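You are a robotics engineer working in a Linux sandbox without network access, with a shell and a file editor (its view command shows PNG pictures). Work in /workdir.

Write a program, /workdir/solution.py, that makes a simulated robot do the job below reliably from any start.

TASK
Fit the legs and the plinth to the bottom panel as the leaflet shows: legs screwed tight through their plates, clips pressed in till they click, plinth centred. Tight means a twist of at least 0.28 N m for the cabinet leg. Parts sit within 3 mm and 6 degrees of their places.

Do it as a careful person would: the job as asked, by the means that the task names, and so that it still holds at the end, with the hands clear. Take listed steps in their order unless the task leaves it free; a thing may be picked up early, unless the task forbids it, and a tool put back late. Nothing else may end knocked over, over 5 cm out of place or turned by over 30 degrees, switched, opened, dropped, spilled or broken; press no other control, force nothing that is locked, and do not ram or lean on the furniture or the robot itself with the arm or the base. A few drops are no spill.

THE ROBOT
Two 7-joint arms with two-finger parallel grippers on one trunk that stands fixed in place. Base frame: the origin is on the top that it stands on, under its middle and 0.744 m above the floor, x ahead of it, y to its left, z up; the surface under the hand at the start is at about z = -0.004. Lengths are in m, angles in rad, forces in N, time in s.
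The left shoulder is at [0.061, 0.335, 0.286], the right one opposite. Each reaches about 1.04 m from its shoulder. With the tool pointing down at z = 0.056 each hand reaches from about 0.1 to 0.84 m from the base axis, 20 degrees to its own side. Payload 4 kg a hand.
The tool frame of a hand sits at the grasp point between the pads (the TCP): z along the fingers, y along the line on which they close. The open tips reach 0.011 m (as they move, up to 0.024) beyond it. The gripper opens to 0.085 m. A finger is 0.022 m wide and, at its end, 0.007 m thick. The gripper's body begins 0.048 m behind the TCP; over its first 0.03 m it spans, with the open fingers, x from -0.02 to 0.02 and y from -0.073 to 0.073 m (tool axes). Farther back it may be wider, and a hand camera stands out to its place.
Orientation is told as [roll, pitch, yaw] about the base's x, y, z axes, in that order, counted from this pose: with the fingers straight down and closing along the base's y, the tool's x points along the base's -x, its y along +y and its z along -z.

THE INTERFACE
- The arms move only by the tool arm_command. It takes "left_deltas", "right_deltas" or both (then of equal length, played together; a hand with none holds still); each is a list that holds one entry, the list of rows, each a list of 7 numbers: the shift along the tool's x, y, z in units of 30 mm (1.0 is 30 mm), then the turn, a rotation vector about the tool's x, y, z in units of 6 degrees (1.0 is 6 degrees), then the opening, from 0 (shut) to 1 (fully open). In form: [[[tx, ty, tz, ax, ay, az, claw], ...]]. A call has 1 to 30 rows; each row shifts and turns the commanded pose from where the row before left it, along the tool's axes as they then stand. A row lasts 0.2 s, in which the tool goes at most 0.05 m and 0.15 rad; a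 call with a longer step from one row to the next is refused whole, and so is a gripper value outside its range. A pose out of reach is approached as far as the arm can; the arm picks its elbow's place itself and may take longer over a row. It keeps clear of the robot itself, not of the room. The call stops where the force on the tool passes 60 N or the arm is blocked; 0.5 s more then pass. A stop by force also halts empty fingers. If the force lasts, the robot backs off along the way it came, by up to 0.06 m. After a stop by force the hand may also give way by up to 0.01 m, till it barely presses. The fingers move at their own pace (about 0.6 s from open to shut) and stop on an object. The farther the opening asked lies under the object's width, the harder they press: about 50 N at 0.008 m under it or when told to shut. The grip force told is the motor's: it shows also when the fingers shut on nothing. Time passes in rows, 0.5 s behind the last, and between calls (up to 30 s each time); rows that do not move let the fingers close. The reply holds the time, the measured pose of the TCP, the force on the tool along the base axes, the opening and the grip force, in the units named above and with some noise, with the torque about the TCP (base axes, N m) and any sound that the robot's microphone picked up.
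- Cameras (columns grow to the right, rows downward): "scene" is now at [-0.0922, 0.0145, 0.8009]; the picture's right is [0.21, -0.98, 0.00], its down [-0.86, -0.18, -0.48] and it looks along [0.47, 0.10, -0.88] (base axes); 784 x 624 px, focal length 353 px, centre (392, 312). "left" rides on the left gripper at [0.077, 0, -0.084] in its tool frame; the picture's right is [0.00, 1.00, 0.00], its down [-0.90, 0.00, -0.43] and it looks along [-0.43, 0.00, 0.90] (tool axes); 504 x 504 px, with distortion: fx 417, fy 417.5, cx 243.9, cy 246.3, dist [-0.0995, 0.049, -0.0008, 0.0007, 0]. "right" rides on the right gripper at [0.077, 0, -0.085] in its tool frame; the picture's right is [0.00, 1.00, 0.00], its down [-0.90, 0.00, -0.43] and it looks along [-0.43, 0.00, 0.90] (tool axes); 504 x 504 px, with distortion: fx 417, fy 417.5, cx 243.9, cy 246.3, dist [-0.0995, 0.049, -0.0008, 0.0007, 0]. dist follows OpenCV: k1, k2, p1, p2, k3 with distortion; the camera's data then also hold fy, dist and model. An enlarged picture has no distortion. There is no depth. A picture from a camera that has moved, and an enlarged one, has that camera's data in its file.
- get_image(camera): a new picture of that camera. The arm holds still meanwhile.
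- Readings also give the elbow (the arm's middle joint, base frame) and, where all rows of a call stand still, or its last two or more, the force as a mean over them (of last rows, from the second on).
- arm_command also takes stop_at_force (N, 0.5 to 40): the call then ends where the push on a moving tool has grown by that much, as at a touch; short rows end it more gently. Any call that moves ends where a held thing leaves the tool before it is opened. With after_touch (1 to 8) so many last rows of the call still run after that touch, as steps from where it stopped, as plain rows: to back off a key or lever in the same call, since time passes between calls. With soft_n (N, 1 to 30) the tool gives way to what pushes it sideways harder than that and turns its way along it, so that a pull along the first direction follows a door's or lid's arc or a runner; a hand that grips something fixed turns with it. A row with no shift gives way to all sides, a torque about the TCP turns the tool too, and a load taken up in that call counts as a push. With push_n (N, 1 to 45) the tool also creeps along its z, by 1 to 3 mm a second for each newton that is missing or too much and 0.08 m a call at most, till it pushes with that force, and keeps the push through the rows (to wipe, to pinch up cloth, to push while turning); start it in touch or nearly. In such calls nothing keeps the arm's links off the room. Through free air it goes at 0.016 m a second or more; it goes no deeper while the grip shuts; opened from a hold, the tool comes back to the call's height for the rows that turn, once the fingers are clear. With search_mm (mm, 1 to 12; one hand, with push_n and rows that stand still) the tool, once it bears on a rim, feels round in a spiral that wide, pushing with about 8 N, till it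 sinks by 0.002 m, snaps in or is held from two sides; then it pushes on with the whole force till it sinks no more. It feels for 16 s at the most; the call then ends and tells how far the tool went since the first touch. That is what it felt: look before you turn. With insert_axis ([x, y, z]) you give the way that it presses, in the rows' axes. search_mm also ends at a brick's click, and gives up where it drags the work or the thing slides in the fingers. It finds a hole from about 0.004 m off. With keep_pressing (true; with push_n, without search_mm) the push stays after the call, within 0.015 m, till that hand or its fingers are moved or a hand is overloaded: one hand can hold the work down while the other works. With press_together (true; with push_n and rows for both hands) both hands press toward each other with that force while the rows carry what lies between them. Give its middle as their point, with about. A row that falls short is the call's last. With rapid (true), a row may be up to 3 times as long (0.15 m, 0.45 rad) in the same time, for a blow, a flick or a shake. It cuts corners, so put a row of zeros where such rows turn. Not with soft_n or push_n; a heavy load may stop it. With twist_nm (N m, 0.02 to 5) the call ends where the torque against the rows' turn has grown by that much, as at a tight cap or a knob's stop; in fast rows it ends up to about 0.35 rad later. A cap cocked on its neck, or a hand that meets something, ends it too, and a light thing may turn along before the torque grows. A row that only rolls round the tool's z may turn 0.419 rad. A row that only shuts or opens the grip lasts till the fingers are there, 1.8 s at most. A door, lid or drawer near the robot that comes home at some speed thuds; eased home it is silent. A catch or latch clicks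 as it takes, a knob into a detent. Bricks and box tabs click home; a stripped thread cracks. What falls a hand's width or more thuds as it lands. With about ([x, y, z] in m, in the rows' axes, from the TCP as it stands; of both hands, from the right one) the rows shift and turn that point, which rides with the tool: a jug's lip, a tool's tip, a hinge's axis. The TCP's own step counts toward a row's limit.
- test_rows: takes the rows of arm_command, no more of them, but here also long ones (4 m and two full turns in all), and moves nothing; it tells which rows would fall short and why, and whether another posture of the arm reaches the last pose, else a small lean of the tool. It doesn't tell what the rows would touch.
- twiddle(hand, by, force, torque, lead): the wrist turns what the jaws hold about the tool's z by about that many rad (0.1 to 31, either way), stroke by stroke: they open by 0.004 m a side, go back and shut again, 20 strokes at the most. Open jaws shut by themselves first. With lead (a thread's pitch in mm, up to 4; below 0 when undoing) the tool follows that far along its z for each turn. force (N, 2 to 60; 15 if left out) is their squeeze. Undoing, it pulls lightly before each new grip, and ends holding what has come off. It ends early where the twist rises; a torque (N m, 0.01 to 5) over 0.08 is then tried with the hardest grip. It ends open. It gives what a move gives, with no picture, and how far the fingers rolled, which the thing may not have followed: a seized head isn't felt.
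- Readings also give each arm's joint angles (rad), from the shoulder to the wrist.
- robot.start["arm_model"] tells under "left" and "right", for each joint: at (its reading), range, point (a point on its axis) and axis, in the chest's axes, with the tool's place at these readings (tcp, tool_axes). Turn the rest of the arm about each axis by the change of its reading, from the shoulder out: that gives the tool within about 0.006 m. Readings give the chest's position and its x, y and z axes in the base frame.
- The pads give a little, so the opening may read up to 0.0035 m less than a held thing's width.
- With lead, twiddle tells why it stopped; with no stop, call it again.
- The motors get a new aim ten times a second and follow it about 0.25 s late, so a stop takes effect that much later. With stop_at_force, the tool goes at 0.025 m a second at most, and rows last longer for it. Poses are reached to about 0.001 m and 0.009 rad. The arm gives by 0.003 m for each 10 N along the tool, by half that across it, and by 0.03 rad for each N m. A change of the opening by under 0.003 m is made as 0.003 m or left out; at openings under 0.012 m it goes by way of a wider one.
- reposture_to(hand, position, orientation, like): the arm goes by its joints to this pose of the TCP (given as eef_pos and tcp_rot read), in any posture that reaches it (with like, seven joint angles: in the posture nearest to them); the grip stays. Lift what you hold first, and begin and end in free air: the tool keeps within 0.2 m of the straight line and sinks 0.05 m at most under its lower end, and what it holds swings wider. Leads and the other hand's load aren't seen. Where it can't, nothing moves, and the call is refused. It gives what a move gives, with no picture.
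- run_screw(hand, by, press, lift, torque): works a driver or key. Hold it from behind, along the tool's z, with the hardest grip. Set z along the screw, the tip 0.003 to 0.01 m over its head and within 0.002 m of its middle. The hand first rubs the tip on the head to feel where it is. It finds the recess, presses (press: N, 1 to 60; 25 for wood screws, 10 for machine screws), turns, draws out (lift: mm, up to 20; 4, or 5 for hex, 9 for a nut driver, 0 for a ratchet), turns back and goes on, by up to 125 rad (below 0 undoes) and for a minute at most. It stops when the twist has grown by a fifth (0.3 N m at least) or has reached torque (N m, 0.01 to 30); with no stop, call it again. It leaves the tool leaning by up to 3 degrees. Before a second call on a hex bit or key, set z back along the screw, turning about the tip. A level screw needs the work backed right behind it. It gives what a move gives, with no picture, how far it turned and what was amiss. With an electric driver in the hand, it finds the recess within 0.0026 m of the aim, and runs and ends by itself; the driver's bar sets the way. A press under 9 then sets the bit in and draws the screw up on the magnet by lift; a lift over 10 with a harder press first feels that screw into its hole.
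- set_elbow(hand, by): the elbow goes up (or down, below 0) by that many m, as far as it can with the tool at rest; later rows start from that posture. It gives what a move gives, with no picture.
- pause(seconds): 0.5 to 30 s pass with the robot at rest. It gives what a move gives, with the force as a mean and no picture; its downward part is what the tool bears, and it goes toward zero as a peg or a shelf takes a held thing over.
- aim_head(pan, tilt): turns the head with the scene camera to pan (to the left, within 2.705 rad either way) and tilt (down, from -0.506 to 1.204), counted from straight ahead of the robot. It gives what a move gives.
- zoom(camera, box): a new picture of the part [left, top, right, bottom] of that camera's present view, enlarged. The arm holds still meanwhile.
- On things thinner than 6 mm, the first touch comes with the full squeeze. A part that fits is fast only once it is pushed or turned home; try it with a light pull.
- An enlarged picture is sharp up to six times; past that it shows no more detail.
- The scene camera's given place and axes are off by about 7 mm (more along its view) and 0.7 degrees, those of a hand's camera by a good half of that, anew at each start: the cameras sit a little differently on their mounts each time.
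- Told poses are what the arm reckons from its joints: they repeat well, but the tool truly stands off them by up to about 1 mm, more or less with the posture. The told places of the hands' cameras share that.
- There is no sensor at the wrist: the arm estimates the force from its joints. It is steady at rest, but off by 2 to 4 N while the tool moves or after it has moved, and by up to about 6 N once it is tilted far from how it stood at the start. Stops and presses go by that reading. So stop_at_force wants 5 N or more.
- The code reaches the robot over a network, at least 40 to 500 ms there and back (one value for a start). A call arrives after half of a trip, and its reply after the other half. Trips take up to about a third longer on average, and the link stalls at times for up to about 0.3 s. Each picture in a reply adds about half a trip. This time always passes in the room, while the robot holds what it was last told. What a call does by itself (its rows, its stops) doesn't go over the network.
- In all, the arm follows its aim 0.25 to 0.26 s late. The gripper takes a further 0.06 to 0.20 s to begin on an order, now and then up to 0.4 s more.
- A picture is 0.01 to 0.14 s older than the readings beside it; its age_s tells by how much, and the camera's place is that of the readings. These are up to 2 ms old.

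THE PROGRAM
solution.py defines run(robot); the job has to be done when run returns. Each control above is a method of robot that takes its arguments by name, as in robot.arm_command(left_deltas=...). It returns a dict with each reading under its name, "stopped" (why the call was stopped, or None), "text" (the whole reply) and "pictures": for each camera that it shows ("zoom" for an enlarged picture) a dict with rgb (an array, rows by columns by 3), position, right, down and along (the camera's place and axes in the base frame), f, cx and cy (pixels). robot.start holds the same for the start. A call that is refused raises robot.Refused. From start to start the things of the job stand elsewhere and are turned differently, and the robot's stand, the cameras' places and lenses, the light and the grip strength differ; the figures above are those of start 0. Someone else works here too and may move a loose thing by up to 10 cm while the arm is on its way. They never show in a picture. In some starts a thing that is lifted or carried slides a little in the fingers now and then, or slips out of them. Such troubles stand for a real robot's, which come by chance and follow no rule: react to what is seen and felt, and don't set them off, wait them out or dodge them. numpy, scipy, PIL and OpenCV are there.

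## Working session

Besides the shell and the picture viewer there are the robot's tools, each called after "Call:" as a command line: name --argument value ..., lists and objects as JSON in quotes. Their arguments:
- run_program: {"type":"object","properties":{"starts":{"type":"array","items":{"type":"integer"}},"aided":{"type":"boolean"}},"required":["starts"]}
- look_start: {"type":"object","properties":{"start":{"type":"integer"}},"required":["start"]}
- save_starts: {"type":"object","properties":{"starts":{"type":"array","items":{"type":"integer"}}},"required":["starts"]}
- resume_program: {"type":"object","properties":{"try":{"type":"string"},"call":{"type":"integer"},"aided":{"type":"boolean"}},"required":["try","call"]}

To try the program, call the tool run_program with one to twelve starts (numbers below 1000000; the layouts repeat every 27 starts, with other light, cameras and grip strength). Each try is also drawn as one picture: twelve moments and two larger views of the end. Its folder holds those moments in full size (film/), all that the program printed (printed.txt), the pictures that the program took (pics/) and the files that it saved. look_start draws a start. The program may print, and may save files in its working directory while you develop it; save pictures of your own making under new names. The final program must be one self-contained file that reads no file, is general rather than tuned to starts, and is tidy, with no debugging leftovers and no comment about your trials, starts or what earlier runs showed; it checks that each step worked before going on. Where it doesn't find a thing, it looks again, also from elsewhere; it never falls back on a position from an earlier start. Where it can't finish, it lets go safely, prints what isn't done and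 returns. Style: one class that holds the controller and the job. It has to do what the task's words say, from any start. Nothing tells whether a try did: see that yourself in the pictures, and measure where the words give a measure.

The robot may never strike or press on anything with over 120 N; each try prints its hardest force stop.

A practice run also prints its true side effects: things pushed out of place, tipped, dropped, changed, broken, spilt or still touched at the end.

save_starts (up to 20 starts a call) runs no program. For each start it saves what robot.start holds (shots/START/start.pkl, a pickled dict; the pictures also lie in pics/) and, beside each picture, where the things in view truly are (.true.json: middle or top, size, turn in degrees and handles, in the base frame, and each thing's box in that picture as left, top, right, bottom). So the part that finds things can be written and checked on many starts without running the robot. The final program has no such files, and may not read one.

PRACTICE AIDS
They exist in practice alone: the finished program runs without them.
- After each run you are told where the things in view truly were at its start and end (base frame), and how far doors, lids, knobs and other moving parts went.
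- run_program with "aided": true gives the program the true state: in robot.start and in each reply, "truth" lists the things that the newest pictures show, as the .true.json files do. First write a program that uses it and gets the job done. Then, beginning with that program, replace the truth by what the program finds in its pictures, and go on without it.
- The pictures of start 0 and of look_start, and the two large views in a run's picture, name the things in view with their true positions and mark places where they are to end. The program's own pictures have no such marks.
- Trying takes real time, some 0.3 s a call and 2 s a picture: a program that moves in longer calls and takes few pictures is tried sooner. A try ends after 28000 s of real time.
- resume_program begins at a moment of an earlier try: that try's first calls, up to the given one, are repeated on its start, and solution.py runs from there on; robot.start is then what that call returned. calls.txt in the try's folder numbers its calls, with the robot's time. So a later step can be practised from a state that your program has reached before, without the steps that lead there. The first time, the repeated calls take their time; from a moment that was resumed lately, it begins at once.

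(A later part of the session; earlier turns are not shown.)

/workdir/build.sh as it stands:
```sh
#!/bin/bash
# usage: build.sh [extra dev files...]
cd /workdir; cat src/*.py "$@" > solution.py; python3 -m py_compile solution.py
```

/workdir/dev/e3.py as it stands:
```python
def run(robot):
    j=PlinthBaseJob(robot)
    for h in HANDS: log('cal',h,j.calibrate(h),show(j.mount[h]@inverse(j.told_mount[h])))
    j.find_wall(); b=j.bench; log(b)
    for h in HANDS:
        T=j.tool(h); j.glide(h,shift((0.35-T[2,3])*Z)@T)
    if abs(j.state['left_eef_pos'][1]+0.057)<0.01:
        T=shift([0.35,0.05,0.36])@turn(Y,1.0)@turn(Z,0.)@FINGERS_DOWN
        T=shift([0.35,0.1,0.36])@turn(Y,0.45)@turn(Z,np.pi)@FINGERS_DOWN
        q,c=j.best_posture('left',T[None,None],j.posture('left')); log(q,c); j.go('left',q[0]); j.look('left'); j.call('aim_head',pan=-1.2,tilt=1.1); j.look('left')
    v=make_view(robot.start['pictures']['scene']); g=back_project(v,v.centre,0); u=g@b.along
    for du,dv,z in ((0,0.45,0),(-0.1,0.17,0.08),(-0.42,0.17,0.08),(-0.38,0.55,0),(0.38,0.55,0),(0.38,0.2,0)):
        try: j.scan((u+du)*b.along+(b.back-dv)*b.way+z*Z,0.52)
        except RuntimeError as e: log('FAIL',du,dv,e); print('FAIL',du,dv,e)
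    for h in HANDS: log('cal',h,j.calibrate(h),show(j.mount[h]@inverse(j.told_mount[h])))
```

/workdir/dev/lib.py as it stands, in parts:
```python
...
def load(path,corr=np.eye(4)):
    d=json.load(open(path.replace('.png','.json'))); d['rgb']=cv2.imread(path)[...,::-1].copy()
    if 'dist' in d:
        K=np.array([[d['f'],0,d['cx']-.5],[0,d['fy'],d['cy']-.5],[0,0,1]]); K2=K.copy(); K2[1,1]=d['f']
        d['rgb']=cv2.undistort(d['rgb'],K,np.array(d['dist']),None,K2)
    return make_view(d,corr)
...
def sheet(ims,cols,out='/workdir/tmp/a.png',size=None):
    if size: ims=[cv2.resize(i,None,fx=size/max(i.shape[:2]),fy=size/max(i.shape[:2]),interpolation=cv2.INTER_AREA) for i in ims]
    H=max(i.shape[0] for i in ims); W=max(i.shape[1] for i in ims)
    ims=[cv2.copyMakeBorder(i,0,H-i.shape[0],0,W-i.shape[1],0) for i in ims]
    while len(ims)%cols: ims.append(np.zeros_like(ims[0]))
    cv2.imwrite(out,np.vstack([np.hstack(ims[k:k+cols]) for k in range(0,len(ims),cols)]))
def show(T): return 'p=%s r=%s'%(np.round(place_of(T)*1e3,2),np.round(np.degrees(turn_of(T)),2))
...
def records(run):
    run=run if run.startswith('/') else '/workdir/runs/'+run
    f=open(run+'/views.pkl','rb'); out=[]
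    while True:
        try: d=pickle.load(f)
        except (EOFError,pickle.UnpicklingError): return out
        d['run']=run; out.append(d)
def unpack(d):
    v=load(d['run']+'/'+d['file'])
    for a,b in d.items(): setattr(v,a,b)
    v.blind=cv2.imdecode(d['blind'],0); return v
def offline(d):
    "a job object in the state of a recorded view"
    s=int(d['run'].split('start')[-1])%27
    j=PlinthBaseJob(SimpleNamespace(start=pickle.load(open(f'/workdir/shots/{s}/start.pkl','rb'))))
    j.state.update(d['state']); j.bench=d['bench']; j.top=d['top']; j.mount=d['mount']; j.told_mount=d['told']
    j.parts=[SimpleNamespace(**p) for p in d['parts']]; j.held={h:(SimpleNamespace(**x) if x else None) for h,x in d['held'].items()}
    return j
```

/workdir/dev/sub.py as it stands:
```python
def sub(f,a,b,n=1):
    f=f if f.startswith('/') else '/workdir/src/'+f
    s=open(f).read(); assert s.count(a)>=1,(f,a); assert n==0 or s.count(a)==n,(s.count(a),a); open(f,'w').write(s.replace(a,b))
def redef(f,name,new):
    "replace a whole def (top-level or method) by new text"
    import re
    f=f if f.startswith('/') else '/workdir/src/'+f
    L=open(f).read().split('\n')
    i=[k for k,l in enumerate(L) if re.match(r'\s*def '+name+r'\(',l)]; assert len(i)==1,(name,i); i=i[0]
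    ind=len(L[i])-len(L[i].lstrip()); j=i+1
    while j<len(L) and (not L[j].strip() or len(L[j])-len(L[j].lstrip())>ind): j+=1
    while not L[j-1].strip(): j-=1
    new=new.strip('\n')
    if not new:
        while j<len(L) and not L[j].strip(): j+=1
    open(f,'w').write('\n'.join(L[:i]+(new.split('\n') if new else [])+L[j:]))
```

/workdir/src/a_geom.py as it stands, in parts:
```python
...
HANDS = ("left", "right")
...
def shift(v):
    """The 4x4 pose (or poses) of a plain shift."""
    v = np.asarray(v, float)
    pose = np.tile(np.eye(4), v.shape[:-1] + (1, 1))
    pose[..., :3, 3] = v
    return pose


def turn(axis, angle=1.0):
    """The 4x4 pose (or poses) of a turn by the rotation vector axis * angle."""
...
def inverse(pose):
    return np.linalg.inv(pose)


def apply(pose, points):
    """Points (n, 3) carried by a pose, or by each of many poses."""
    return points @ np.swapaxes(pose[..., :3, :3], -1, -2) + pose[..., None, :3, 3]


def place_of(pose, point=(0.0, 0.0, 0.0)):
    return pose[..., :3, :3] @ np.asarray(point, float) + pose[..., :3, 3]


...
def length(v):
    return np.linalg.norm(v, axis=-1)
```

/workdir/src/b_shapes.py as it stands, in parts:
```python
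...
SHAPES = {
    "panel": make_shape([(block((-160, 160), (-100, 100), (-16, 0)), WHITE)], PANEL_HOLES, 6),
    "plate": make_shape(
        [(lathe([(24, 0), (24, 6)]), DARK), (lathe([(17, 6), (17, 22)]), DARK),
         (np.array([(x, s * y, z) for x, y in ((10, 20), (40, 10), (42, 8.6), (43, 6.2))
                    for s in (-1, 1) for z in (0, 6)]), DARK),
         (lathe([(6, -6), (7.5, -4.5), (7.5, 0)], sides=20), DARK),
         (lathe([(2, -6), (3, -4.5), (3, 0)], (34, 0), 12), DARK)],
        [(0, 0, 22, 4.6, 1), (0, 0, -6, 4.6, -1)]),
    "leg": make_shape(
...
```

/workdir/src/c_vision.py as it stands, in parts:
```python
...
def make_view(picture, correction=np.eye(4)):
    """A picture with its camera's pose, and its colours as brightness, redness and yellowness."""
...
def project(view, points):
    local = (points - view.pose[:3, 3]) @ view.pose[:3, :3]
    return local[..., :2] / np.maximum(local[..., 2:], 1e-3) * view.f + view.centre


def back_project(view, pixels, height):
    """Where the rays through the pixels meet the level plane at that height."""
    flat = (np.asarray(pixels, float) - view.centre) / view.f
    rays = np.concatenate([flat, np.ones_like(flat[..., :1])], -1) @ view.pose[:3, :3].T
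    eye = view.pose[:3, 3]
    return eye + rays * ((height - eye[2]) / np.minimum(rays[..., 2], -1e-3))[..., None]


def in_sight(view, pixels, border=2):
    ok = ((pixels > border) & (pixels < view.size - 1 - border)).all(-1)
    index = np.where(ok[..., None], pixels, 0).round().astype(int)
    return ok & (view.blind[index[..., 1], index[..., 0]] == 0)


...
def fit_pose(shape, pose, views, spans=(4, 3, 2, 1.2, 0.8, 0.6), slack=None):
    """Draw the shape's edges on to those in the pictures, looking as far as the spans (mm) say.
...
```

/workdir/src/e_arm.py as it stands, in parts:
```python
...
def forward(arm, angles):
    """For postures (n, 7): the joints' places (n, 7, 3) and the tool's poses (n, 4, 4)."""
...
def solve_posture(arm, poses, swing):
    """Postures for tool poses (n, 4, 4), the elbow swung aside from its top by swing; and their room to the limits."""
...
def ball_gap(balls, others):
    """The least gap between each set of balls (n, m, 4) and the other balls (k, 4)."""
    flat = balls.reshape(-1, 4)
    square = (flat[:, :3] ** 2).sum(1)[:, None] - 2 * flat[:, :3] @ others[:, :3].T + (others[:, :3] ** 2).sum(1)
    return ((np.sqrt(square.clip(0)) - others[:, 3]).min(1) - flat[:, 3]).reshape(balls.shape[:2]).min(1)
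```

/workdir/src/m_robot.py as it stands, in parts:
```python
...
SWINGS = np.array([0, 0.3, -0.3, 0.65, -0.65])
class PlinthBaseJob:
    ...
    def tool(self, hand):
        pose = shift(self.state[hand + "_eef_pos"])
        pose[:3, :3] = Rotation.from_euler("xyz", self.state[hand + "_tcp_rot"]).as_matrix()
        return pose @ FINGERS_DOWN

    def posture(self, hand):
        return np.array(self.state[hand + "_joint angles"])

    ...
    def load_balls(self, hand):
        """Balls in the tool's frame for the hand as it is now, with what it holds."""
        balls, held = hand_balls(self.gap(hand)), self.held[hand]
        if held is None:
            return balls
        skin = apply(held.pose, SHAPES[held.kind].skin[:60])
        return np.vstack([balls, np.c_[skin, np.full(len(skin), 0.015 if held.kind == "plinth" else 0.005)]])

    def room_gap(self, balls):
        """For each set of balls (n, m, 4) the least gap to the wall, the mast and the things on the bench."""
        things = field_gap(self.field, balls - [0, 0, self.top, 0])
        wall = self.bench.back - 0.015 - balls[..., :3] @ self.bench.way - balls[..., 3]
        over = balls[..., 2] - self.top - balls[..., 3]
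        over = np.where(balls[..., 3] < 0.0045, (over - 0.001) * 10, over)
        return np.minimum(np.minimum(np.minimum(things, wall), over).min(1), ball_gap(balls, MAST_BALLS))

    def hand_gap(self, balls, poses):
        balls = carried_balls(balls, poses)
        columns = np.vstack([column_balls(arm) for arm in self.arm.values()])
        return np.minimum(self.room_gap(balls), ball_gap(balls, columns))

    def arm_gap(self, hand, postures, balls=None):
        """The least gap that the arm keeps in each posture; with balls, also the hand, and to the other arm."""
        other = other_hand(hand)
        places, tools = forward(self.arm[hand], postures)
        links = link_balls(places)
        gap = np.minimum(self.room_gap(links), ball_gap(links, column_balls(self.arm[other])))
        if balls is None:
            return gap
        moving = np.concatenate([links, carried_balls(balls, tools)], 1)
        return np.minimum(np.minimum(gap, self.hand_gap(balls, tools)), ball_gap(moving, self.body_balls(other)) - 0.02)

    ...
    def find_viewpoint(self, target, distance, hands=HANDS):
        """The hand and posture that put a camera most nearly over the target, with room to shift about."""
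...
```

View /workdir/start0/pics/000_scene.png

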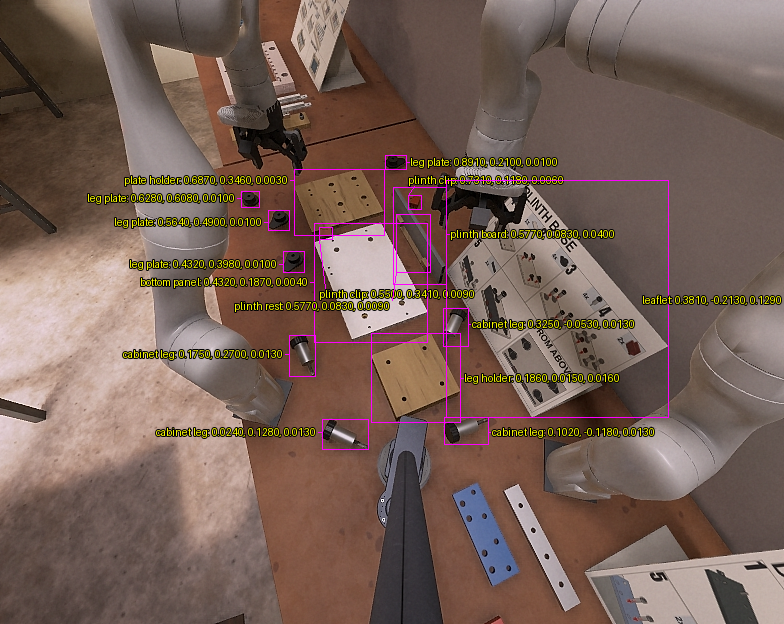

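```bash
cd /workdir && python3 - <<'E'
import json,glob
f=sorted(glob.glob('shots/2/pics/*.true.json')); print(f)
d=json.load(open(f[-1]))
print(type(d))
for t in (d if isinstance(d,list) else d.get('things',d)): print(str(t)[:260])
E
ls runs; cat dev/base0.py dev/e2.py
```

```text
['shots/2/pics/000_left.true.json', 'shots/2/pics/000_right.true.json', 'shots/2/pics/000_scene.true.json']
<class 'dict'>
{'name': 'bottom panel', 'centre': [0.259, -0.166, 0.008], 'size': [0.32, 0.2, 0.016], 'yaw': 71.0, 'tilt': 0, 'foot_top_z': [0.0, 0.016], 'box': [349, 281, 490, 371]}
{'name': 'leg plate', 'centre': [0.21, 0.286, 0.014], 'size': [0.067, 0.048, 0.028], 'yaw': 20.0, 'tilt': 0, 'foot_top_z': [0.0, 0.028], 'box': [220, 370, 243, 398]}
{'name': 'leg plate', 'centre': [0.396, 0.139, 0.02], 'size': [0.067, 0.048, 0.028], 'yaw': -81.0, 'tilt': 0, 'foot_top_z': [0.006, 0.034], 'box': [274, 290, 302, 309]}
{'name': 'leg plate', 'centre': [0.139, 0.06, 0.014], 'size': [0.067, 0.048, 0.028], 'yaw': 176.0, 'tilt': 0, 'foot_top_z': [0.0, 0.028], 'box': [325, 377, 347, 408]}
{'name': 'leg plate', 'centre': [0.565, -0.025, 0.014], 'size': [0.067, 0.048, 0.028], 'yaw': -1.0, 'tilt': 0, 'foot_top_z': [0.0, 0.028], 'box': [335, 225, 352, 245]}
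{'name': 'plinth board', 'centre': [0.49, -0.116, 0.044], 'size': [0.3, 0.01, 0.076], 'yaw': -75.0, 'tilt': 0, 'foot_top_z': [0.006, 0.082], 'box': [324, 211, 433, 275]}
{'name': 'cabinet leg', 'centre': [0.523, -0.327, 0.016], 'size': [0.042, 0.042, 0.096], 'yaw': 29.0, 'tilt': 83, 'foot_top_z': [-0.011, 0.044], 'box': [446, 214, 468, 243]}
{'name': 'cabinet leg', 'centre': [0.19, -0.448, 0.016], 'size': [0.042, 0.042, 0.096], 'yaw': -4.0, 'tilt': 83, 'foot_top_z': [-0.018, 0.051], 'box': [523, 318, 541, 326]}
{'name': 'cabinet leg', 'centre': [0.293, -0.552, 0.016], 'size': [0.042, 0.042, 0.096], 'yaw': 134.0, 'tilt': 83, 'foot_top_z': [-0.012, 0.045], 'box': [549, 264, 588, 289]}
{'name': 'cabinet leg', 'centre': [0.496, -0.525, 0.016], 'size': [0.042, 0.042, 0.096], 'yaw': -30.0, 'tilt': 83, 'foot_top_z': [-0.015, 0.048], 'box': [507, 214, 545, 231]}
{'name': 'plinth clip', 'centre': [0.508, 0.267, 0.009], 'size': [0.034, 0.019, 0.031], 'yaw': -69.0, 'tilt': 90, 'foot_top_z': [0.0, 0.019], 'box': [226, 265, 245, 281]}
{'name': 'plinth clip', 'centre': [0.502, 0.104, 0.009], 'size': [0.034, 0.019, 0.031], 'yaw': -32.0, 'tilt': 90, 'foot_top_z': [0.0, 0.019], 'box': [291, 255, 307, 271]}
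{'name': 'plinth rest', 'centre': [0.49, -0.116, 0.013], 'size': [0.2, 0.036, 0.026], 'yaw': -75.0, 'tilt': 0, 'foot_top_z': [0.0, 0.026], 'box': [347, 235, 417, 272]}
{'name': 'bush plate', 'centre': [0.448, -0.754, 0.006], 'size': [0.156, 0.056, 0.012], 'yaw': -81.0, 'tilt': 0, 'foot_top_z': [0.0, 0.012], 'box': [577, 211, 609, 239]}
{'name': 'leg holder', 'centre': [0.396, -0.433, 0.02], 'size': [0.15, 0.15, 0.04], 'yaw': -81.0, 'tilt': 0, 'foot_top_z': [0.0, 0.04], 'box': [467, 221, 551, 291]}
{'name': 'jig fence', 'centre': [0.54, -0.795, 0.007], 'size': [0.2, 0.032, 0.014], 'yaw': -81.0, 'tilt': 0, 'foot_top_z': [0.0, 0.014], 'box': [572, 183, 623, 211]}
003_start2
005_start2
006_start2
007_start2
008_start0
008_start2
import numpy as np, cv2, time, pickle
from scipy.spatial.transform import Rotation as Rot
R0=np.diag([-1.,1.,-1.])
def rv(v): return Rot.from_rotvec(np.asarray(v,float)).as_matrix()
def logr(R): return Rot.from_matrix(R).as_rotvec()
def Rz(a): return rv([0,0,a])
def Ry(a): return rv([0,a,0])
def Rx(a): return rv([a,0,0])
def unit(v): v=np.asarray(v,float); return v/np.linalg.norm(v)
def tool(yaw,tilt=0.):
    "tilt>0: fingers point toward heading yaw"
    return Rz(yaw)@Ry(-tilt)@R0
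class B:
    def __init__(s,robot):
        s.r=robot; s.last=dict(robot.start); s.open={h:min(1,s.last[h+'_opening']/0.085) for h in('left','right')}; s.log=[]
        s.truth=robot.start.get('truth')
    def call(s,name,**k):
        t=time.time(); r=getattr(s.r,name)(**k)
        s.dt=time.time()-t
        for a in r:
            if a not in('pictures','truth'): s.last[a]=r[a]
        return r
    def pose(s,h):
        return np.array(s.last[h+'_eef_pos']), Rot.from_euler('xyz',s.last[h+'_tcp_rot']).as_matrix()@R0
    def rows(s,h,p,R,step=0.04,astep=0.13,frm=None):
        p0,Ra=frm or s.pose(h); w=logr(Ra.T@R); d=np.asarray(p)-p0
        n=int(max(1,np.ceil(np.linalg.norm(d)/step),np.ceil(np.linalg.norm(w)/astep)))
        return [[*((Ra@rv(w*i/n)).T@d/n/0.03),*(w/n/np.radians(6)),s.open[h]] for i in range(n)]
    def move(s,h,p,R=None,step=0.04,astep=0.13,**k):
        if R is None: R=s.pose(h)[1]
        rows=s.rows(h,p,R,step,astep)
        for i in range(0,len(rows),30):
            r=s.call('arm_command',**{h+'_deltas':[[list(map(float,x)) for x in rows[i:i+30]]]},**k)
            if r['stopped']: print('STOP',r['stopped']); break
        q,Q=s.pose(h)
        print('move',h,np.round(p,4),'err mm',np.round((q-p)*1e3,1),'rot',np.round(logr(Q@R.T),3),'F',s.last[h+'_force'],'t',s.last['clock'],'dt %.2f'%s.dt)
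        return r
    def grip(s,h,w):
        s.open[h]=float(np.clip(w/0.085,0,1))
        r=s.call('arm_command',**{h+'_deltas':[[[0,0,0,0,0,0,s.open[h]]]]})
        print('grip',w,s.last[h+'_opening'],s.last[h+'_grasp_force'],'F',s.last[h+'_force'],r['stopped'])
        return r
    def pic(s,cam,box=None,tag=''):
        r=s.call('get_image',camera=cam) if box is None else s.call('zoom',camera=cam,box=[int(b) for b in box])
        p=dict(r['pictures'][cam if box is None else 'zoom']); p['cam']=cam; p['tag']=tag
        p['state']={k:v for k,v in s.last.items() if k.startswith(('left','right','clock','head'))}
        p['truth']=r.get('truth')
        if p['truth']: s.truth=p['truth']
        s.log.append(p); return p
    def things(s,name): return [t for t in s.truth if t['name']==name]
    def save(s): pickle.dump(s.log,open('log.pkl','wb'))
def proj(p,X):
    d=np.asarray(X)-p['position']; x=d@p['right']/(d@p['along']); y=d@p['down']/(d@p['along'])
    if 'dist' in p:
        k1,k2,p1,p2,k3=p['dist']; r2=x*x+y*y; g=1+k1*r2+k2*r2*r2
        x,y=x*g+2*p1*x*y+p2*(r2+2*x*x),y*g+p1*(r2+2*y*y)+2*p2*x*y
    return np.stack([p['f']*x+p['cx'],p.get('fy',p['f'])*y+p['cy']],-1)
def run(robot):
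    b=B(robot)
    def eul(R): return [float(x) for x in Rot.from_matrix(R@R0.T).as_euler('xyz')]
    def rep(h,p,R,**k):
        q0=np.array(b.last[h+'_joint angles']); t0=b.last['clock']
        try: r=b.call('reposture_to',hand=h,position=[float(x) for x in p],orientation=eul(R),**k)
        except robot.Refused as e: print('REFUSED',e); return
        print('rep',h,np.round(np.array(b.last[h+'_joint angles'])-q0,2),'time %.1f'%(b.last['clock']-t0),r['stopped'],b.last[h+'_joint angles'])
    def zoomat(h,c,half,tag):
        pic=b.pic(h,tag=tag); u=proj(pic,c); w=pic['f']*half/np.linalg.norm(c-pic['position'])
        return b.pic(h,[u[0]-w,u[1]-w,u[0]+w,u[1]+w],tag=tag)
    b.move('left',[0.27,-0.166,0.05],tool(-0.33))
    for w in (0.085,0.06,0.034,0.02,0.0):
        b.grip('left',w); b.call('pause',seconds=0.5)
        p=b.pic('left',[0,0,504,504],tag='fingers')
        if w==0.085:
            print({k:v for k,v in p.items() if k not in('rgb','state','truth')})
            b.pic('left',[0,300,200,500],tag='fingers'); b.pic('left',[304,300,504,500],tag='fingers')
        else: b.pic('left',[94,204,394,504],tag='fingers')
    b.grip('left',0.085)
    b.move('left',[0.3,-0.05,0.2],tool(-0.33))
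    # plate at 0.396,0.139 yaw -81 ; boss is 9.5mm from box centre
    a=np.radians(-81); c=np.array([0.396,0.139,0])-0.0095*np.array([np.cos(a),np.sin(a),0])
    b.move('left',c+[0,0,0.12],tool(0.157)); b.move('left',c+[0,0,0.044],tool(0.157)); b.grip('left',0.0)
    b.move('left',c+[0,0,0.12]); b.pic('left',[0,0,504,504],tag='held'); b.pic('left',[94,104,394,404],tag='held')
    b.move('left',[0.36,0.05,0.3],tool(0.0))
    rep('right',[0.38,-0.4,0.3],tool(np.pi/2,0.5))
    rep('right',[0.36,-0.22,0.3],tool(-np.pi/2,-1.75))
    b.pic('right',[0,0,504,504],tag='side')
    p,R=b.pose('left'); zoomat('right',p+[0,0,-0.025],0.05,'side')
    b.move('left',[0.36,0.15,0.2],tool(0.0)); b.pic('right',[0,0,504,504],tag='side')
    b.move('left',[0.36,0.15,0.2],tool(np.pi/2)); b.pic('right',[0,0,504,504],tag='side')
    b.move('left',[0.36,0.0,0.35],tool(np.pi/2)); p,R=b.pose('left'); zoomat('right',p+[0,0,-0.025],0.05,'side')
    b.move('left',[0.36,0.0,0.35],tool(np.pi/2,-0.8)); p,R=b.pose('left'); zoomat('right',p+R@[0,0,0.025],0.05,'side')
    b.move('left',[0.36,0.25,0.35],tool(np.pi/2))
    rep('right',[0.3,-0.15,0.25],tool(-0.6,-1.0)); b.pic('right',[0,0,504,504],tag='pole')
    b.move('right',[0.2,-0.1,0.2],tool(-0.6,-1.2)); b.pic('right',[0,0,504,504],tag='pole')
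    b.call('aim_head',pan=0.0,tilt=1.2); b.pic('scene',tag='pole'); b.pic('scene',[300,330,480,470],tag='pole')
    b.call('aim_head',pan=1.2,tilt=1.2); b.pic('scene',tag='pole')
    b.save()
```

```bash
cd /workdir && python3 - <<'E'
exec(open('dev/sub.py').read())
sub('m_robot.py',"np.minimum(self.room_gap(links), ball_gap(links, column","np.minimum(self.room_gap(links[:, 1:]), ball_gap(links, column")
E
./build.sh dev/trace.py dev/e3.py
```

```text
(no output)
```

Call:
run_program --starts '[2,0]' --aided true

```text
start 2: the program ran to its end; ended at 96 s after 73 calls; force stops 0; side effects: none; picture: runs/009_start2/film.png
truly, at the start (base frame, m): bottom panel middle [0.259, -0.166, 0.008], turned 71.0 degrees; leg plate middle [0.21, 0.286, 0.014], turned 20.0 degrees; leg plate middle [0.396, 0.139, 0.02], turned -81.0 degrees; leg plate middle [0.139, 0.06, 0.014], turned 176.0 degrees; leg plate middle [0.565, -0.025, 0.014], turned -1.0 degrees; plinth board middle [0.49, -0.116, 0.044], turned -75.0 degrees; cabinet leg middle [0.523, -0.327, 0.016], turned 29.0 degrees; cabinet leg middle [0.19, -0.448, 0.016], turned -4.0 degrees; cabinet leg middle [0.293, -0.552, 0.016], turned 134.0 degrees; cabinet leg middle [0.496, -0.525, 0.016], turned -30.0 degrees; plinth clip middle [0.508, 0.267, 0.009], turned -69.0 degrees; plinth clip middle [0.502, 0.104, 0.009], turned -32.0 degrees; plinth rest middle [0.49, -0.116, 0.013], turned -75.0 degrees; bush plate middle [0.448, -0.754, 0.006], turned -81.0 degrees; leg holder middle [0.396, -0.433, 0.02], turned -81.0 degrees; jig fence middle [0.54, -0.795, 0.007], turned -81.0 degrees
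truly, at the end (base frame, m): bottom panel middle [0.259, -0.166, 0.008], turned 71.0 degrees; leg plate middle [0.21, 0.286, 0.014], turned 20.0 degrees; leg plate middle [0.396, 0.139, 0.02], turned -81.0 degrees; leg plate middle [0.139, 0.06, 0.014], turned 176.0 degrees; leg plate middle [0.565, -0.025, 0.014], turned -1.0 degrees; plinth board middle [0.49, -0.116, 0.044], turned -75.0 degrees; cabinet leg middle [0.523, -0.327, 0.016], turned 29.0 degrees; cabinet leg middle [0.19, -0.448, 0.016], turned -4.0 degrees; cabinet leg middle [0.293, -0.552, 0.016], turned 134.0 degrees; cabinet leg middle [0.496, -0.525, 0.016], turned -30.0 degrees; plinth clip middle [0.508, 0.267, 0.009], turned -69.0 degrees; plinth clip middle [0.502, 0.104, 0.009], turned -32.0 degrees

start 0: the program ran to its end; ended at 50 s after 52 calls; force stops 0; side effects: none; picture: runs/009_start0/film.png
truly, at the start (base frame, m): bottom panel middle [0.432, 0.187, 0.004], turned -145.0 degrees; leg plate middle [0.628, 0.608, 0.01], turned 54.0 degrees; leg plate middle [0.432, 0.398, 0.01], turned 165.0 degrees; leg plate middle [0.891, 0.21, 0.01], turned -58.0 degrees; leg plate middle [0.564, 0.49, 0.01], turned 159.0 degrees; plinth board middle [0.577, 0.083, 0.04], turned -144.0 degrees; cabinet leg middle [0.325, -0.053, 0.013], turned 92.0 degrees; cabinet leg middle [0.102, -0.118, 0.013], turned 20.0 degrees; cabinet leg middle [0.024, 0.128, 0.013], turned -125.0 degrees; cabinet leg middle [0.175, 0.27, 0.013], turned 136.0 degrees; plinth clip middle [0.731, 0.118, 0.006], turned -7.0 degrees; plinth clip middle [0.55, 0.341, 0.009], turned -69.0 degrees; leaflet middle [0.381, -0.213, 0.129], turned -145.0 degrees; plate holder middle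 [0.687, 0.346, 0.003], turned -145.0 degrees; leg holder middle [0.186, 0.015, 0.016], turned -145.0 degrees; plinth rest middle [0.577, 0.083, 0.009], turned -144.0 degrees
truly, at the end (base frame, m): bottom panel middle [0.432, 0.187, 0.004], turned -145.0 degrees; leg plate middle [0.628, 0.608, 0.01], turned 54.0 degrees; leg plate middle [0.432, 0.398, 0.01], turned 165.0 degrees; leg plate middle [0.891, 0.21, 0.01], turned -58.0 degrees; leg plate middle [0.564, 0.49, 0.01], turned 159.0 degrees; plinth board middle [0.577, 0.083, 0.04], turned -144.0 degrees; cabinet leg middle [0.325, -0.053, 0.013], turned 92.0 degrees; cabinet leg middle [0.102, -0.118, 0.013], turned 20.0 degrees; cabinet leg middle [0.024, 0.128, 0.013], turned -125.0 degrees; cabinet leg middle [0.175, 0.27, 0.013], turned 136.0 degrees; plinth clip middle [0.731, 0.118, 0.006], turned -7.0 degrees; plinth clip middle [0.55, 0.341, 0.009], turned -69.0 degrees; plate holder middle [0.687, 0.346, 0.003], turned -145.0 degrees; leg holder middle [0.186, 0.015, 0.016], turned -145.0 degrees; plinth rest middle [0.577, 0.083, 0.009], turned -144.0 degrees
FAIL 0 0.45 no clear way for the right arm
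FAIL -0.42 0.17 no clear way for the right arm
```

```bash
cd /workdir && grep -E "^cal|FAIL|namespace|REFUSED" runs/009_start*/trace.txt | cut -c1-220; cut -c1-200 runs/009_start0/trace.txt | sed -n 1,45p; python3 - <<'E'
exec(open('dev/lib.py').read())
R=records('009_start2'); vs=[unpack(d) for d in R if d['why'] in('scan','run')]
ims=[]
for v in vs[:2]+vs[2::3]:
    im=v.rgb[...,::-1].copy(); c,_=cv2.findContours(v.blind,cv2.RETR_LIST,cv2.CHAIN_APPROX_SIMPLE); cv2.drawContours(im,c,-1,(0,255,0),1); ims.append(im)
sheet(ims,4)
E
```

```text
runs/009_start0/trace.txt:cal left 0.590180043320999 p=[ 3.14  3.47 -2.  ] r=[-0.53 -0.03 -0.28]
runs/009_start0/trace.txt:cal right 0.6925758314232617 p=[-1.91  1.08  7.74] r=[-0.23  0.19 -0.24]
runs/009_start0/trace.txt:namespace(way=array([ 0.5664, -0.8241,  0.    ]), along=array([0.8241, 0.5664, 0.    ]), front=np.float64(-0.3049999999999998), back=np.float64(0.5050000000000009))
runs/009_start0/trace.txt:FAIL 0 0.45 no clear way for the right arm
runs/009_start0/trace.txt:FAIL -0.42 0.17 no clear way for the right arm
runs/009_start0/trace.txt:cal left 0.566620871221822 p=[ 3.12  3.48 -2.02] r=[-0.55  0.01 -0.35]
runs/009_start0/trace.txt:cal right 0.643997677797275 p=[-1.91  1.07  7.74] r=[-0.23  0.18 -0.23]
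runs/009_start2/trace.txt:cal left 0.6203820821461483 p=[-2.22  0.59 -0.69] r=[ 0.11 -0.24 -0.07]
runs/009_start2/trace.txt:cal right 0.5569095283230844 p=[-2.9   0.58 -0.23] r=[ 0.36 -0.35  0.02]
runs/009_start2/trace.txt:namespace(way=array([0.9877, 0.1564, 0.    ]), along=array([-0.1564,  0.9877,  0.    ]), front=np.float64(-0.06499999999999961), back=np.float64(0.7390000000000011))
runs/009_start2/trace.txt:cal left 0.6445792976677379 p=[-2.33  0.56 -0.59] r=[ 0.1  -0.22 -0.06]
runs/009_start2/trace.txt:cal right 0.5698851311889239 p=[-2.92  0.58 -0.22] r=[ 0.35 -0.39  0.01]
   #1 t=1.0(+1.0) real 1(+0.5) arm_comma l p [0.5212, 0.4073, 0.2428] F [0.1, -0.2, 0.3] T [0.04, 0.01, 0.03] w 0.0604 0.0   
   view 0 left calibrate pics/002_zoom.png
   view 1 left calibrate pics/003_zoom.png
   view 2 left calibrate pics/004_zoom.png
   #5 t=2.8(+1.8) real 3(+0.6) arm_comma l p [0.5212, 0.4073, 0.2428] F [0.3, -0.2, 0.2] T [0.04, 0.06, 0.04] w 0.0852 0.2   
cal left 0.590180043320999 p=[ 3.14  3.47 -2.  ] r=[-0.53 -0.03 -0.28]
   #6 t=3.8(+1.0) real 3(+0.5) arm_comma r p [0.3748, -0.0308, 0.3122] F [0.0, -0.3, 0.2] T [0.04, 0.0, 0.0] w 0.06 0.2   
   view 3 right calibrate pics/007_zoom.png
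   view 4 right calibrate pics/008_zoom.png
   view 5 right calibrate pics/009_zoom.png
   #10 t=5.4(+1.6) real 5(+0.5) arm_comma r p [0.3748, -0.0308, 0.3122] F [-0.3, -0.2, 0.2] T [0.04, -0.04, 0.01] w 0.0852 0.1   
cal right 0.6925758314232617 p=[-1.91  1.08  7.74] r=[-0.23  0.19 -0.24]
   view 6 scene find_wall pics/013_zoom.png
   view 7 scene find_wall pics/015_zoom.png
   view 8 scene find_wall pics/018_zoom.png
namespace(way=array([ 0.5664, -0.8241,  0.    ]), along=array([0.8241, 0.5664, 0.    ]), front=np.float64(-0.3049999999999998), back=np.float64(0.5050000000000009))
   #17 t=12.5(+1.7) real 11(+0.8) arm_comma l p [0.5206, 0.4077, 0.3501] F [-1.4, -0.9, 1.2] T [0.18, -0.29, 0.14] w 0.0852 0.0   
   #18 t=13.3(+0.8) real 11(+0.4) arm_comma r p [0.3751, -0.0307, 0.3505] F [0.2, -1.0, -0.5] T [0.0, 0.06, -0.24] w 0.0852 0.1   
FAIL 0 0.45 no clear way for the right arm
   #19 t=17.4(+4.1) real 15(+1.9) reposture r p [0.3244, -0.1752, 0.4981] F [-2.5, 0.0, 0.1] T [-0.05, -0.23, -0.04] w 0.0852 0.0 dq 0.53 off 0.01 q [ 0.24 -0.08  0.01  1.37 -0.3   1.76  1.83]  
   view 9 right scan pics/023_zoom.png
   #21 t=19.3(+1.9) real 16(+0.9) arm_comma r p [0.3601, -0.1134, 0.5025] F [-1.9, -0.4, -0.2] T [-0.05, -0.08, -0.38] w 0.0852 0.0   
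   view 10 right scan pics/025_zoom.png
   #23 t=21.3(+2.0) real 18(+1.1) arm_comma r p [0.2632, -0.1383, 0.4799] F [-2.3, -2.1, -0.8] T [0.32, -0.16, -0.21] w 0.0852 0.1   
   view 11 right scan pics/027_zoom.png
FAIL -0.42 0.17 no clear way for the right arm
   #25 t=25.3(+4.0) real 22(+1.8) reposture r p [0.1376, -0.0057, 0.3748] F [0.2, 0.1, 1.0] T [0.14, -0.04, -0.09] w 0.0852 0.1 dq 0.45 off 0.02 q [ 0.79  0.21  0.02  1.66 -0.62  1.68  1.88]  
   view 12 right scan pics/030_zoom.png
   #27 t=27.2(+1.9) real 23(+0.8) arm_comma r p [0.1379, 0.066, 0.3728] F [-1.0, -1.3, 2.3] T [0.14, -0.23, -0.23] w 0.0852 0.0   
   view 13 right scan pics/032_zoom.png
   #29 t=29.2(+2.0) real 24(+0.9) arm_comma r p [0.0696, -0.0051, 0.398] F [0.2, -1.9, 0.0] T [0.15, -0.01, -0.42] w 0.0852 0.1   
   view 14 right scan pics/034_zoom.png
   #31 t=34.9(+5.7) real 27(+2.5) reposture l p [0.5436, 0.4076, 0.4122] F [-0.8, 0.3, -0.8] T [0.04, -0.25, 0.1] w 0.0852 0.2 dq 1.63 off 0.03 q [ 0.06  0.28  0.03  1.25  0.32  1.44 -1.1 ]  
   view 15 left scan pics/037_zoom.png
   #33 t=36.0(+1.1) real 28(+0.5) arm_comma l p [0.6159, 0.4074, 0.4088] F [-1.6, 0.8, 1.1] T [-0.12, -0.37, 0.07] w 0.0852 0.1   
   view 16 left scan pics/039_zoom.png
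   #35 t=38.0(+2.0) real 29(+0.9) arm_comma l p [0.5442, 0.4797, 0.4072] F [-0.9, -0.1, 1.8] T [-0.04, -0.13, 0.16] w 0.0852 0.1   
   view 17 left scan pics/041_zoom.png
   #37 t=40.8(+2.8) real 31(+1.2) reposture l p [0.6689, 0.195, 0.4007] F [-2.9, 0.4, 0.2] T [0.1, -0.45, 0.11] w 0.0852 0.0 dq 0.42 off 0.01 q [ 0.31  0.45  0.01  1.08  0.2   1.2  -0.9 ]  
   view 18 left scan pics/044_zoom.png
   #39 t=42.0(+1.2) real 32(+0.5) arm_comma l p [0.7309, 0.1591, 0.4123] F [-1.3, 0.4, -0.5] T [0.06, -0.26, 0.13] w 0.0852 0.2   
   view 19 left scan pics/046_zoom.png
   #41 t=44.2(+2.2) real 33(+1.0) arm_comma l p [0.7062, 0.2565, 0.3915] F [-0.2, 1.0, -0.3] T [0.04, -0.08, 0.07] w 0.0852 0.0   
   view 20 left scan pics/048_zoom.png
   #43 t=45.3(+1.1) real 34(+0.5) arm_comma l p [0.7062, 0.2566, 0.3913] F [-0.4, 0.9, -0.1] T [0.06, -0.08, 0.06] w 0.0604 0.0   
```

View /workdir/tmp/a.png

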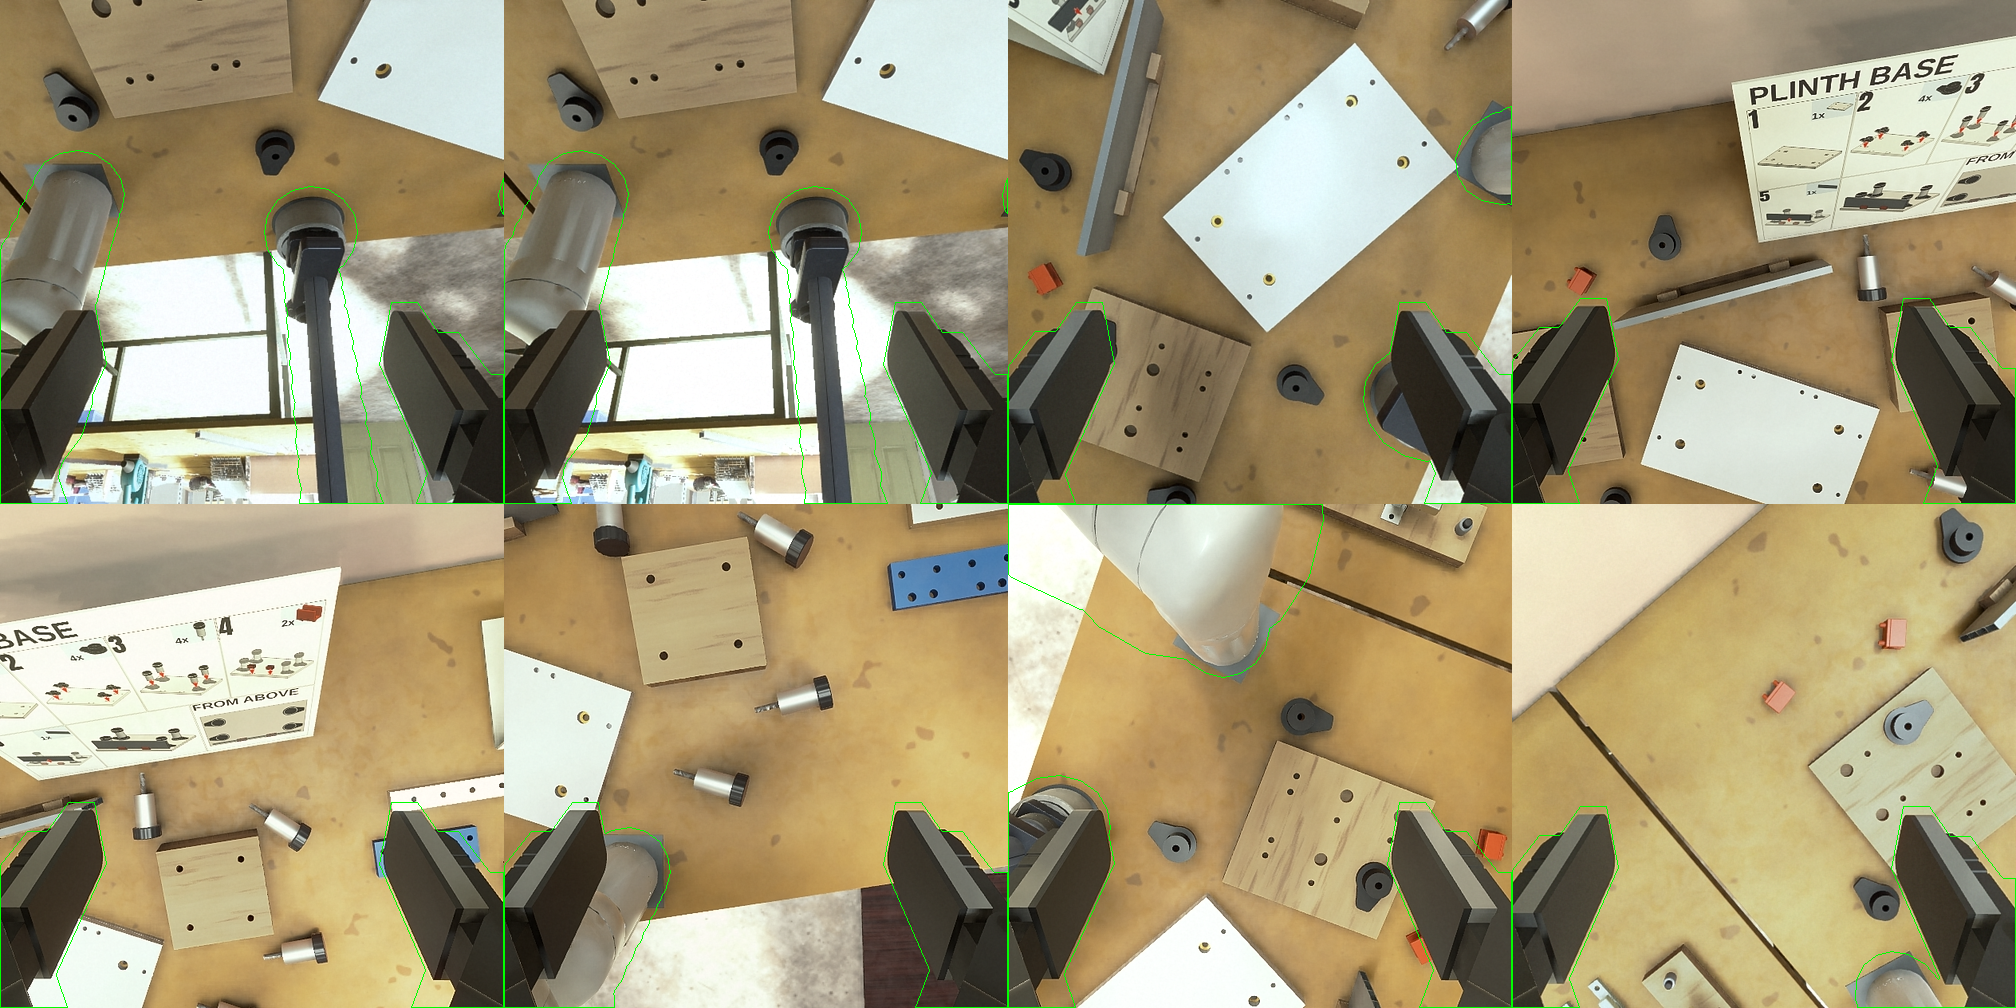

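```bash
cd /workdir && cat > dev/t5.py <<'E'
exec(open('dev/lib.py').read())
R=records('009_start0'); j=offline(R[8]); b=j.bench
for h in HANDS:
    T=j.tool(h); T=shift((0.35-T[2,3])*Z)@T
    o=solve_posture(j.arm[h],np.repeat(T[None],5,0),SWINGS)[0]; j.state[h+'_joint angles']=o[length(o-j.posture(h)).argmin()]; print(j.posture(h))
v=make_view(j.robot.start['pictures']['scene']); g=back_project(v,v.centre,0); u=g@b.along
for du,dv,z in ((0,0.45,0),(-0.42,0.17,0.08)):
    t=(u+du)*b.along+(b.back-dv)*b.way+z*Z
    h,q=j.find_viewpoint(t,0.52); print(t,h,q)
    way=np.linspace(j.posture(h),q,12); balls=j.load_balls(h)
    print(j.arm_gap(h,way,balls)); pl,tools=forward(j.arm[h],way); print(j.hand_gap(balls,tools)); print(j.arm_gap(h,way)); print(place_of(tools)[[0,5,-1]])
E
python3 dev/t5.py
```

```text
[ 0.2061  0.4192  0.6031  1.2541 -0.2312  1.5359 -2.7781]
[ 0.7598  0.2926  0.      1.3715 -0.0001  1.4775  2.3797]Traceback (most recent call last):
  File "/workdir/dev/t5.py", line 6, in <module>
    v=make_view(j.robot.start['pictures']['scene']); g=back_project(v,v.centre,0); u=g@b.along
                                                                                       ^^^^^^^
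AttributeError: 'NoneType' object has no attribute 'along'
```

```bash
cd /workdir && sed -i 's/b=j.bench$/b=j.bench=R[9]["bench"]/' dev/t5.py && python3 dev/t5.py
```

```text
[ 0.2061  0.4192  0.6031  1.2541 -0.2312  1.5359 -2.7781]
[ 0.7598  0.2926  0.      1.3715 -0.0001  1.4775  2.3797]
[0.3118 0.1476 0.    ] left [ 1.067   0.1117 -0.      1.4691  0.3126  1.7552 -2.084 ]
[ 0.0562  0.059   0.0625  0.0666  0.0713  0.0766  0.0341 -0.0073 -0.0376 -0.0455 -0.0267  0.0007]
[0.0562 0.059  0.0625 0.0666 0.0713 0.0766 0.0824 0.0888 0.0957 0.1031 0.111  0.1189]
[0.107  0.109  0.1108 0.1125 0.114  0.1155 0.1167 0.1179 0.1189 0.1198 0.1205 0.1212]
[[0.528  0.4069 0.347 ]
 [0.437  0.2168 0.3688]
 [0.2863 0.1104 0.4119]]
[ 0.1243 -0.3211  0.08  ] left [ 1.3706  0.292   0.      1.0541 -0.0319  1.3413 -0.3569]
[ 0.0562  0.063   0.07    0.0775  0.0729  0.0112 -0.0488 -0.11   -0.0934 -0.0812 -0.0648 -0.0701]
[0.0562 0.063  0.07   0.0775 0.0856 0.0947 0.1051 0.1164 0.1292 0.123  0.1253 0.0821]
[0.107  0.1079 0.1087 0.1095 0.1103 0.111  0.1118 0.1125 0.1132 0.1138 0.1064 0.0678]
[[ 0.528   0.4069  0.347 ]
 [ 0.5063  0.0639  0.394 ]
 [ 0.1612 -0.2242  0.4809]]
```

```bash
cd /workdir && python3 - <<'E'
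exec(open('dev/sub.py').read())
sub('b_shapes.py',"(17, 22)","(17, 20)")
sub('b_shapes.py',"[(6, -6), (7.5, -4.5), (7.5, 0)]","[(6, -8), (7.5, -6.5), (7.5, 0)]")
sub('b_shapes.py',"[(2, -6), (3, -4.5), (3, 0)]","[(2, -8), (3, -6.5), (3, 0)]")
sub('b_shapes.py',"[(0, 0, 22, 4.6, 1), (0, 0, -6, 4.6, -1)]","[(0, 0, 20, 4.6, 1), (0, 0, -8, 4.6, -1)]")
E
cat >> dev/lib.py <<'E'
KIND={'bottom panel':'panel','leg plate':'plate','cabinet leg':'leg','plinth clip':'clip','plinth board':'plinth'}
def centre_of(kind): c=SHAPES[kind].corners; return (c.min(0)+c.max(0))/2
def upright_truth(t): k=KIND[t['name']]; return shift(t['centre'])@turn(Z,np.radians(t['yaw']))@shift(-centre_of(k))
E
cat > dev/t6.py <<'E'
exec(open('dev/lib.py').read())
for run in ('009_start2','009_start0'):
    R=records(run); vs=[unpack(d) for d in R if d['why']=='scan']
    tr={}
    for d in R:
        for t in d['truth'] or []: tr[(t['name'],tuple(t['centre']))]=t
    for t in tr.values():
        if t['name'] not in('bottom panel','leg plate') or t['tilt']: continue
        k=KIND[t['name']]; P=upright_truth(t); print(k,t['centre'])
        for i in range(0,len(vs),3):
            use=[v for v in vs[i:i+3] if in_sight(v,project(v,apply(P,SHAPES[k].skin))).mean()>0.7]
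            if k=='panel':
                for v in use:
                    Q,s=fit_pose(SHAPES[k],P,[v],(6,4,3,2,1,1,1)); print('   ',v.n,v.camera,show(shift(-place_of(P))@Q@inverse(P)@shift(place_of(P))),round(s,2))
            if len(use)==3:
                Q,s=fit_pose(SHAPES[k],P,use,(4,3,2,1,1,1)); print('  *',use[0].n,use[0].camera,show(shift(-place_of(P))@Q@inverse(P)@shift(place_of(P))),round(s,2))
E
python3 dev/t6.py
```

```text
panel [0.259, -0.166, 0.008]
    11 left p=[1.33 1.66 0.73] r=[ 0.27 -0.07  0.44] 0.85
    12 left p=[1.3 1.3 0.9] r=[ 0.15 -0.09  0.41] 0.84
    13 left p=[1.52 1.46 0.54] r=[0.24 0.03 0.4 ] 0.83
  * 11 left p=[1.4  1.47 0.58] r=[0.22 0.01 0.42] 0.82
    14 right p=[-0.3   1.78  2.2 ] r=[0.3  0.15 0.43] 0.75
    15 right p=[-0.1   1.58  2.27] r=[0.31 0.14 0.42] 0.77
plate [0.21, 0.286, 0.014]
  * 23 right p=[ 0.28 -0.16  0.21] r=[-0.42  0.15 -0.1 ] 0.72
  * 26 left p=[-0.71  2.39 -3.14] r=[-0.18 -0.55 -0.22] 0.82
plate [0.396, 0.139, 0.02]
  * 23 right p=[-0.74  0.12  0.25] r=[1.06 1.54 0.65] 0.79
  * 26 left p=[-0.27  2.19 -2.47] r=[ 0.38 -1.52  0.02] 0.65
plate [0.139, 0.06, 0.014]
  * 11 left p=[ 0.84  2.23 -2.04] r=[-0.51 -1.08  0.12] 0.76
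  * 23 right p=[0.15 1.15 2.06] r=[1.39 0.23 0.19] 0.73
plate [0.565, -0.025, 0.014]
  * 14 right p=[-0.73  2.61 -1.2 ] r=[ 5.7  -0.25 -0.37] 0.72
  * 26 left p=[ 0.66  0.36 -5.  ] r=[10.17 -1.63 -2.45] 0.48
panel [0.432, 0.187, 0.004]
    9 right p=[ 1.62  2.05 -3.85] r=[ 1.13 -0.55 -0.39] 0.65
    10 right p=[ 1.74  1.38 -3.04] r=[ 0.88 -0.27 -0.34] 0.69
    11 right p=[ 1.2  -0.32  0.42] r=[ 0.3  -0.03 -0.29] 0.76
  * 9 right p=[1.13 0.04 0.11] r=[ 0.44  0.   -0.26] 0.65
    15 left p=[ 1.12  0.26 -0.87] r=[-1.24 -1.02 -0.21] 0.68
plate [0.628, 0.608, 0.01]
  * 15 left p=[ 3.4   1.99 -4.07] r=[-0.53 -1.1   0.62] 0.46
plate [0.432, 0.398, 0.01]
  * 15 left p=[ 2.91  0.75 -1.17] r=[ 1.83 -7.84  1.58] 0.44
plate [0.891, 0.21, 0.01]
  * 18 left p=[ 5.43  0.28 -5.46] r=[ 3.67 -7.29 -0.51] 0.5
plate [0.564, 0.49, 0.01]
  * 15 left p=[ 2.61  0.65 -3.94] r=[-1.37 -1.46 -0.67] 0.45
```

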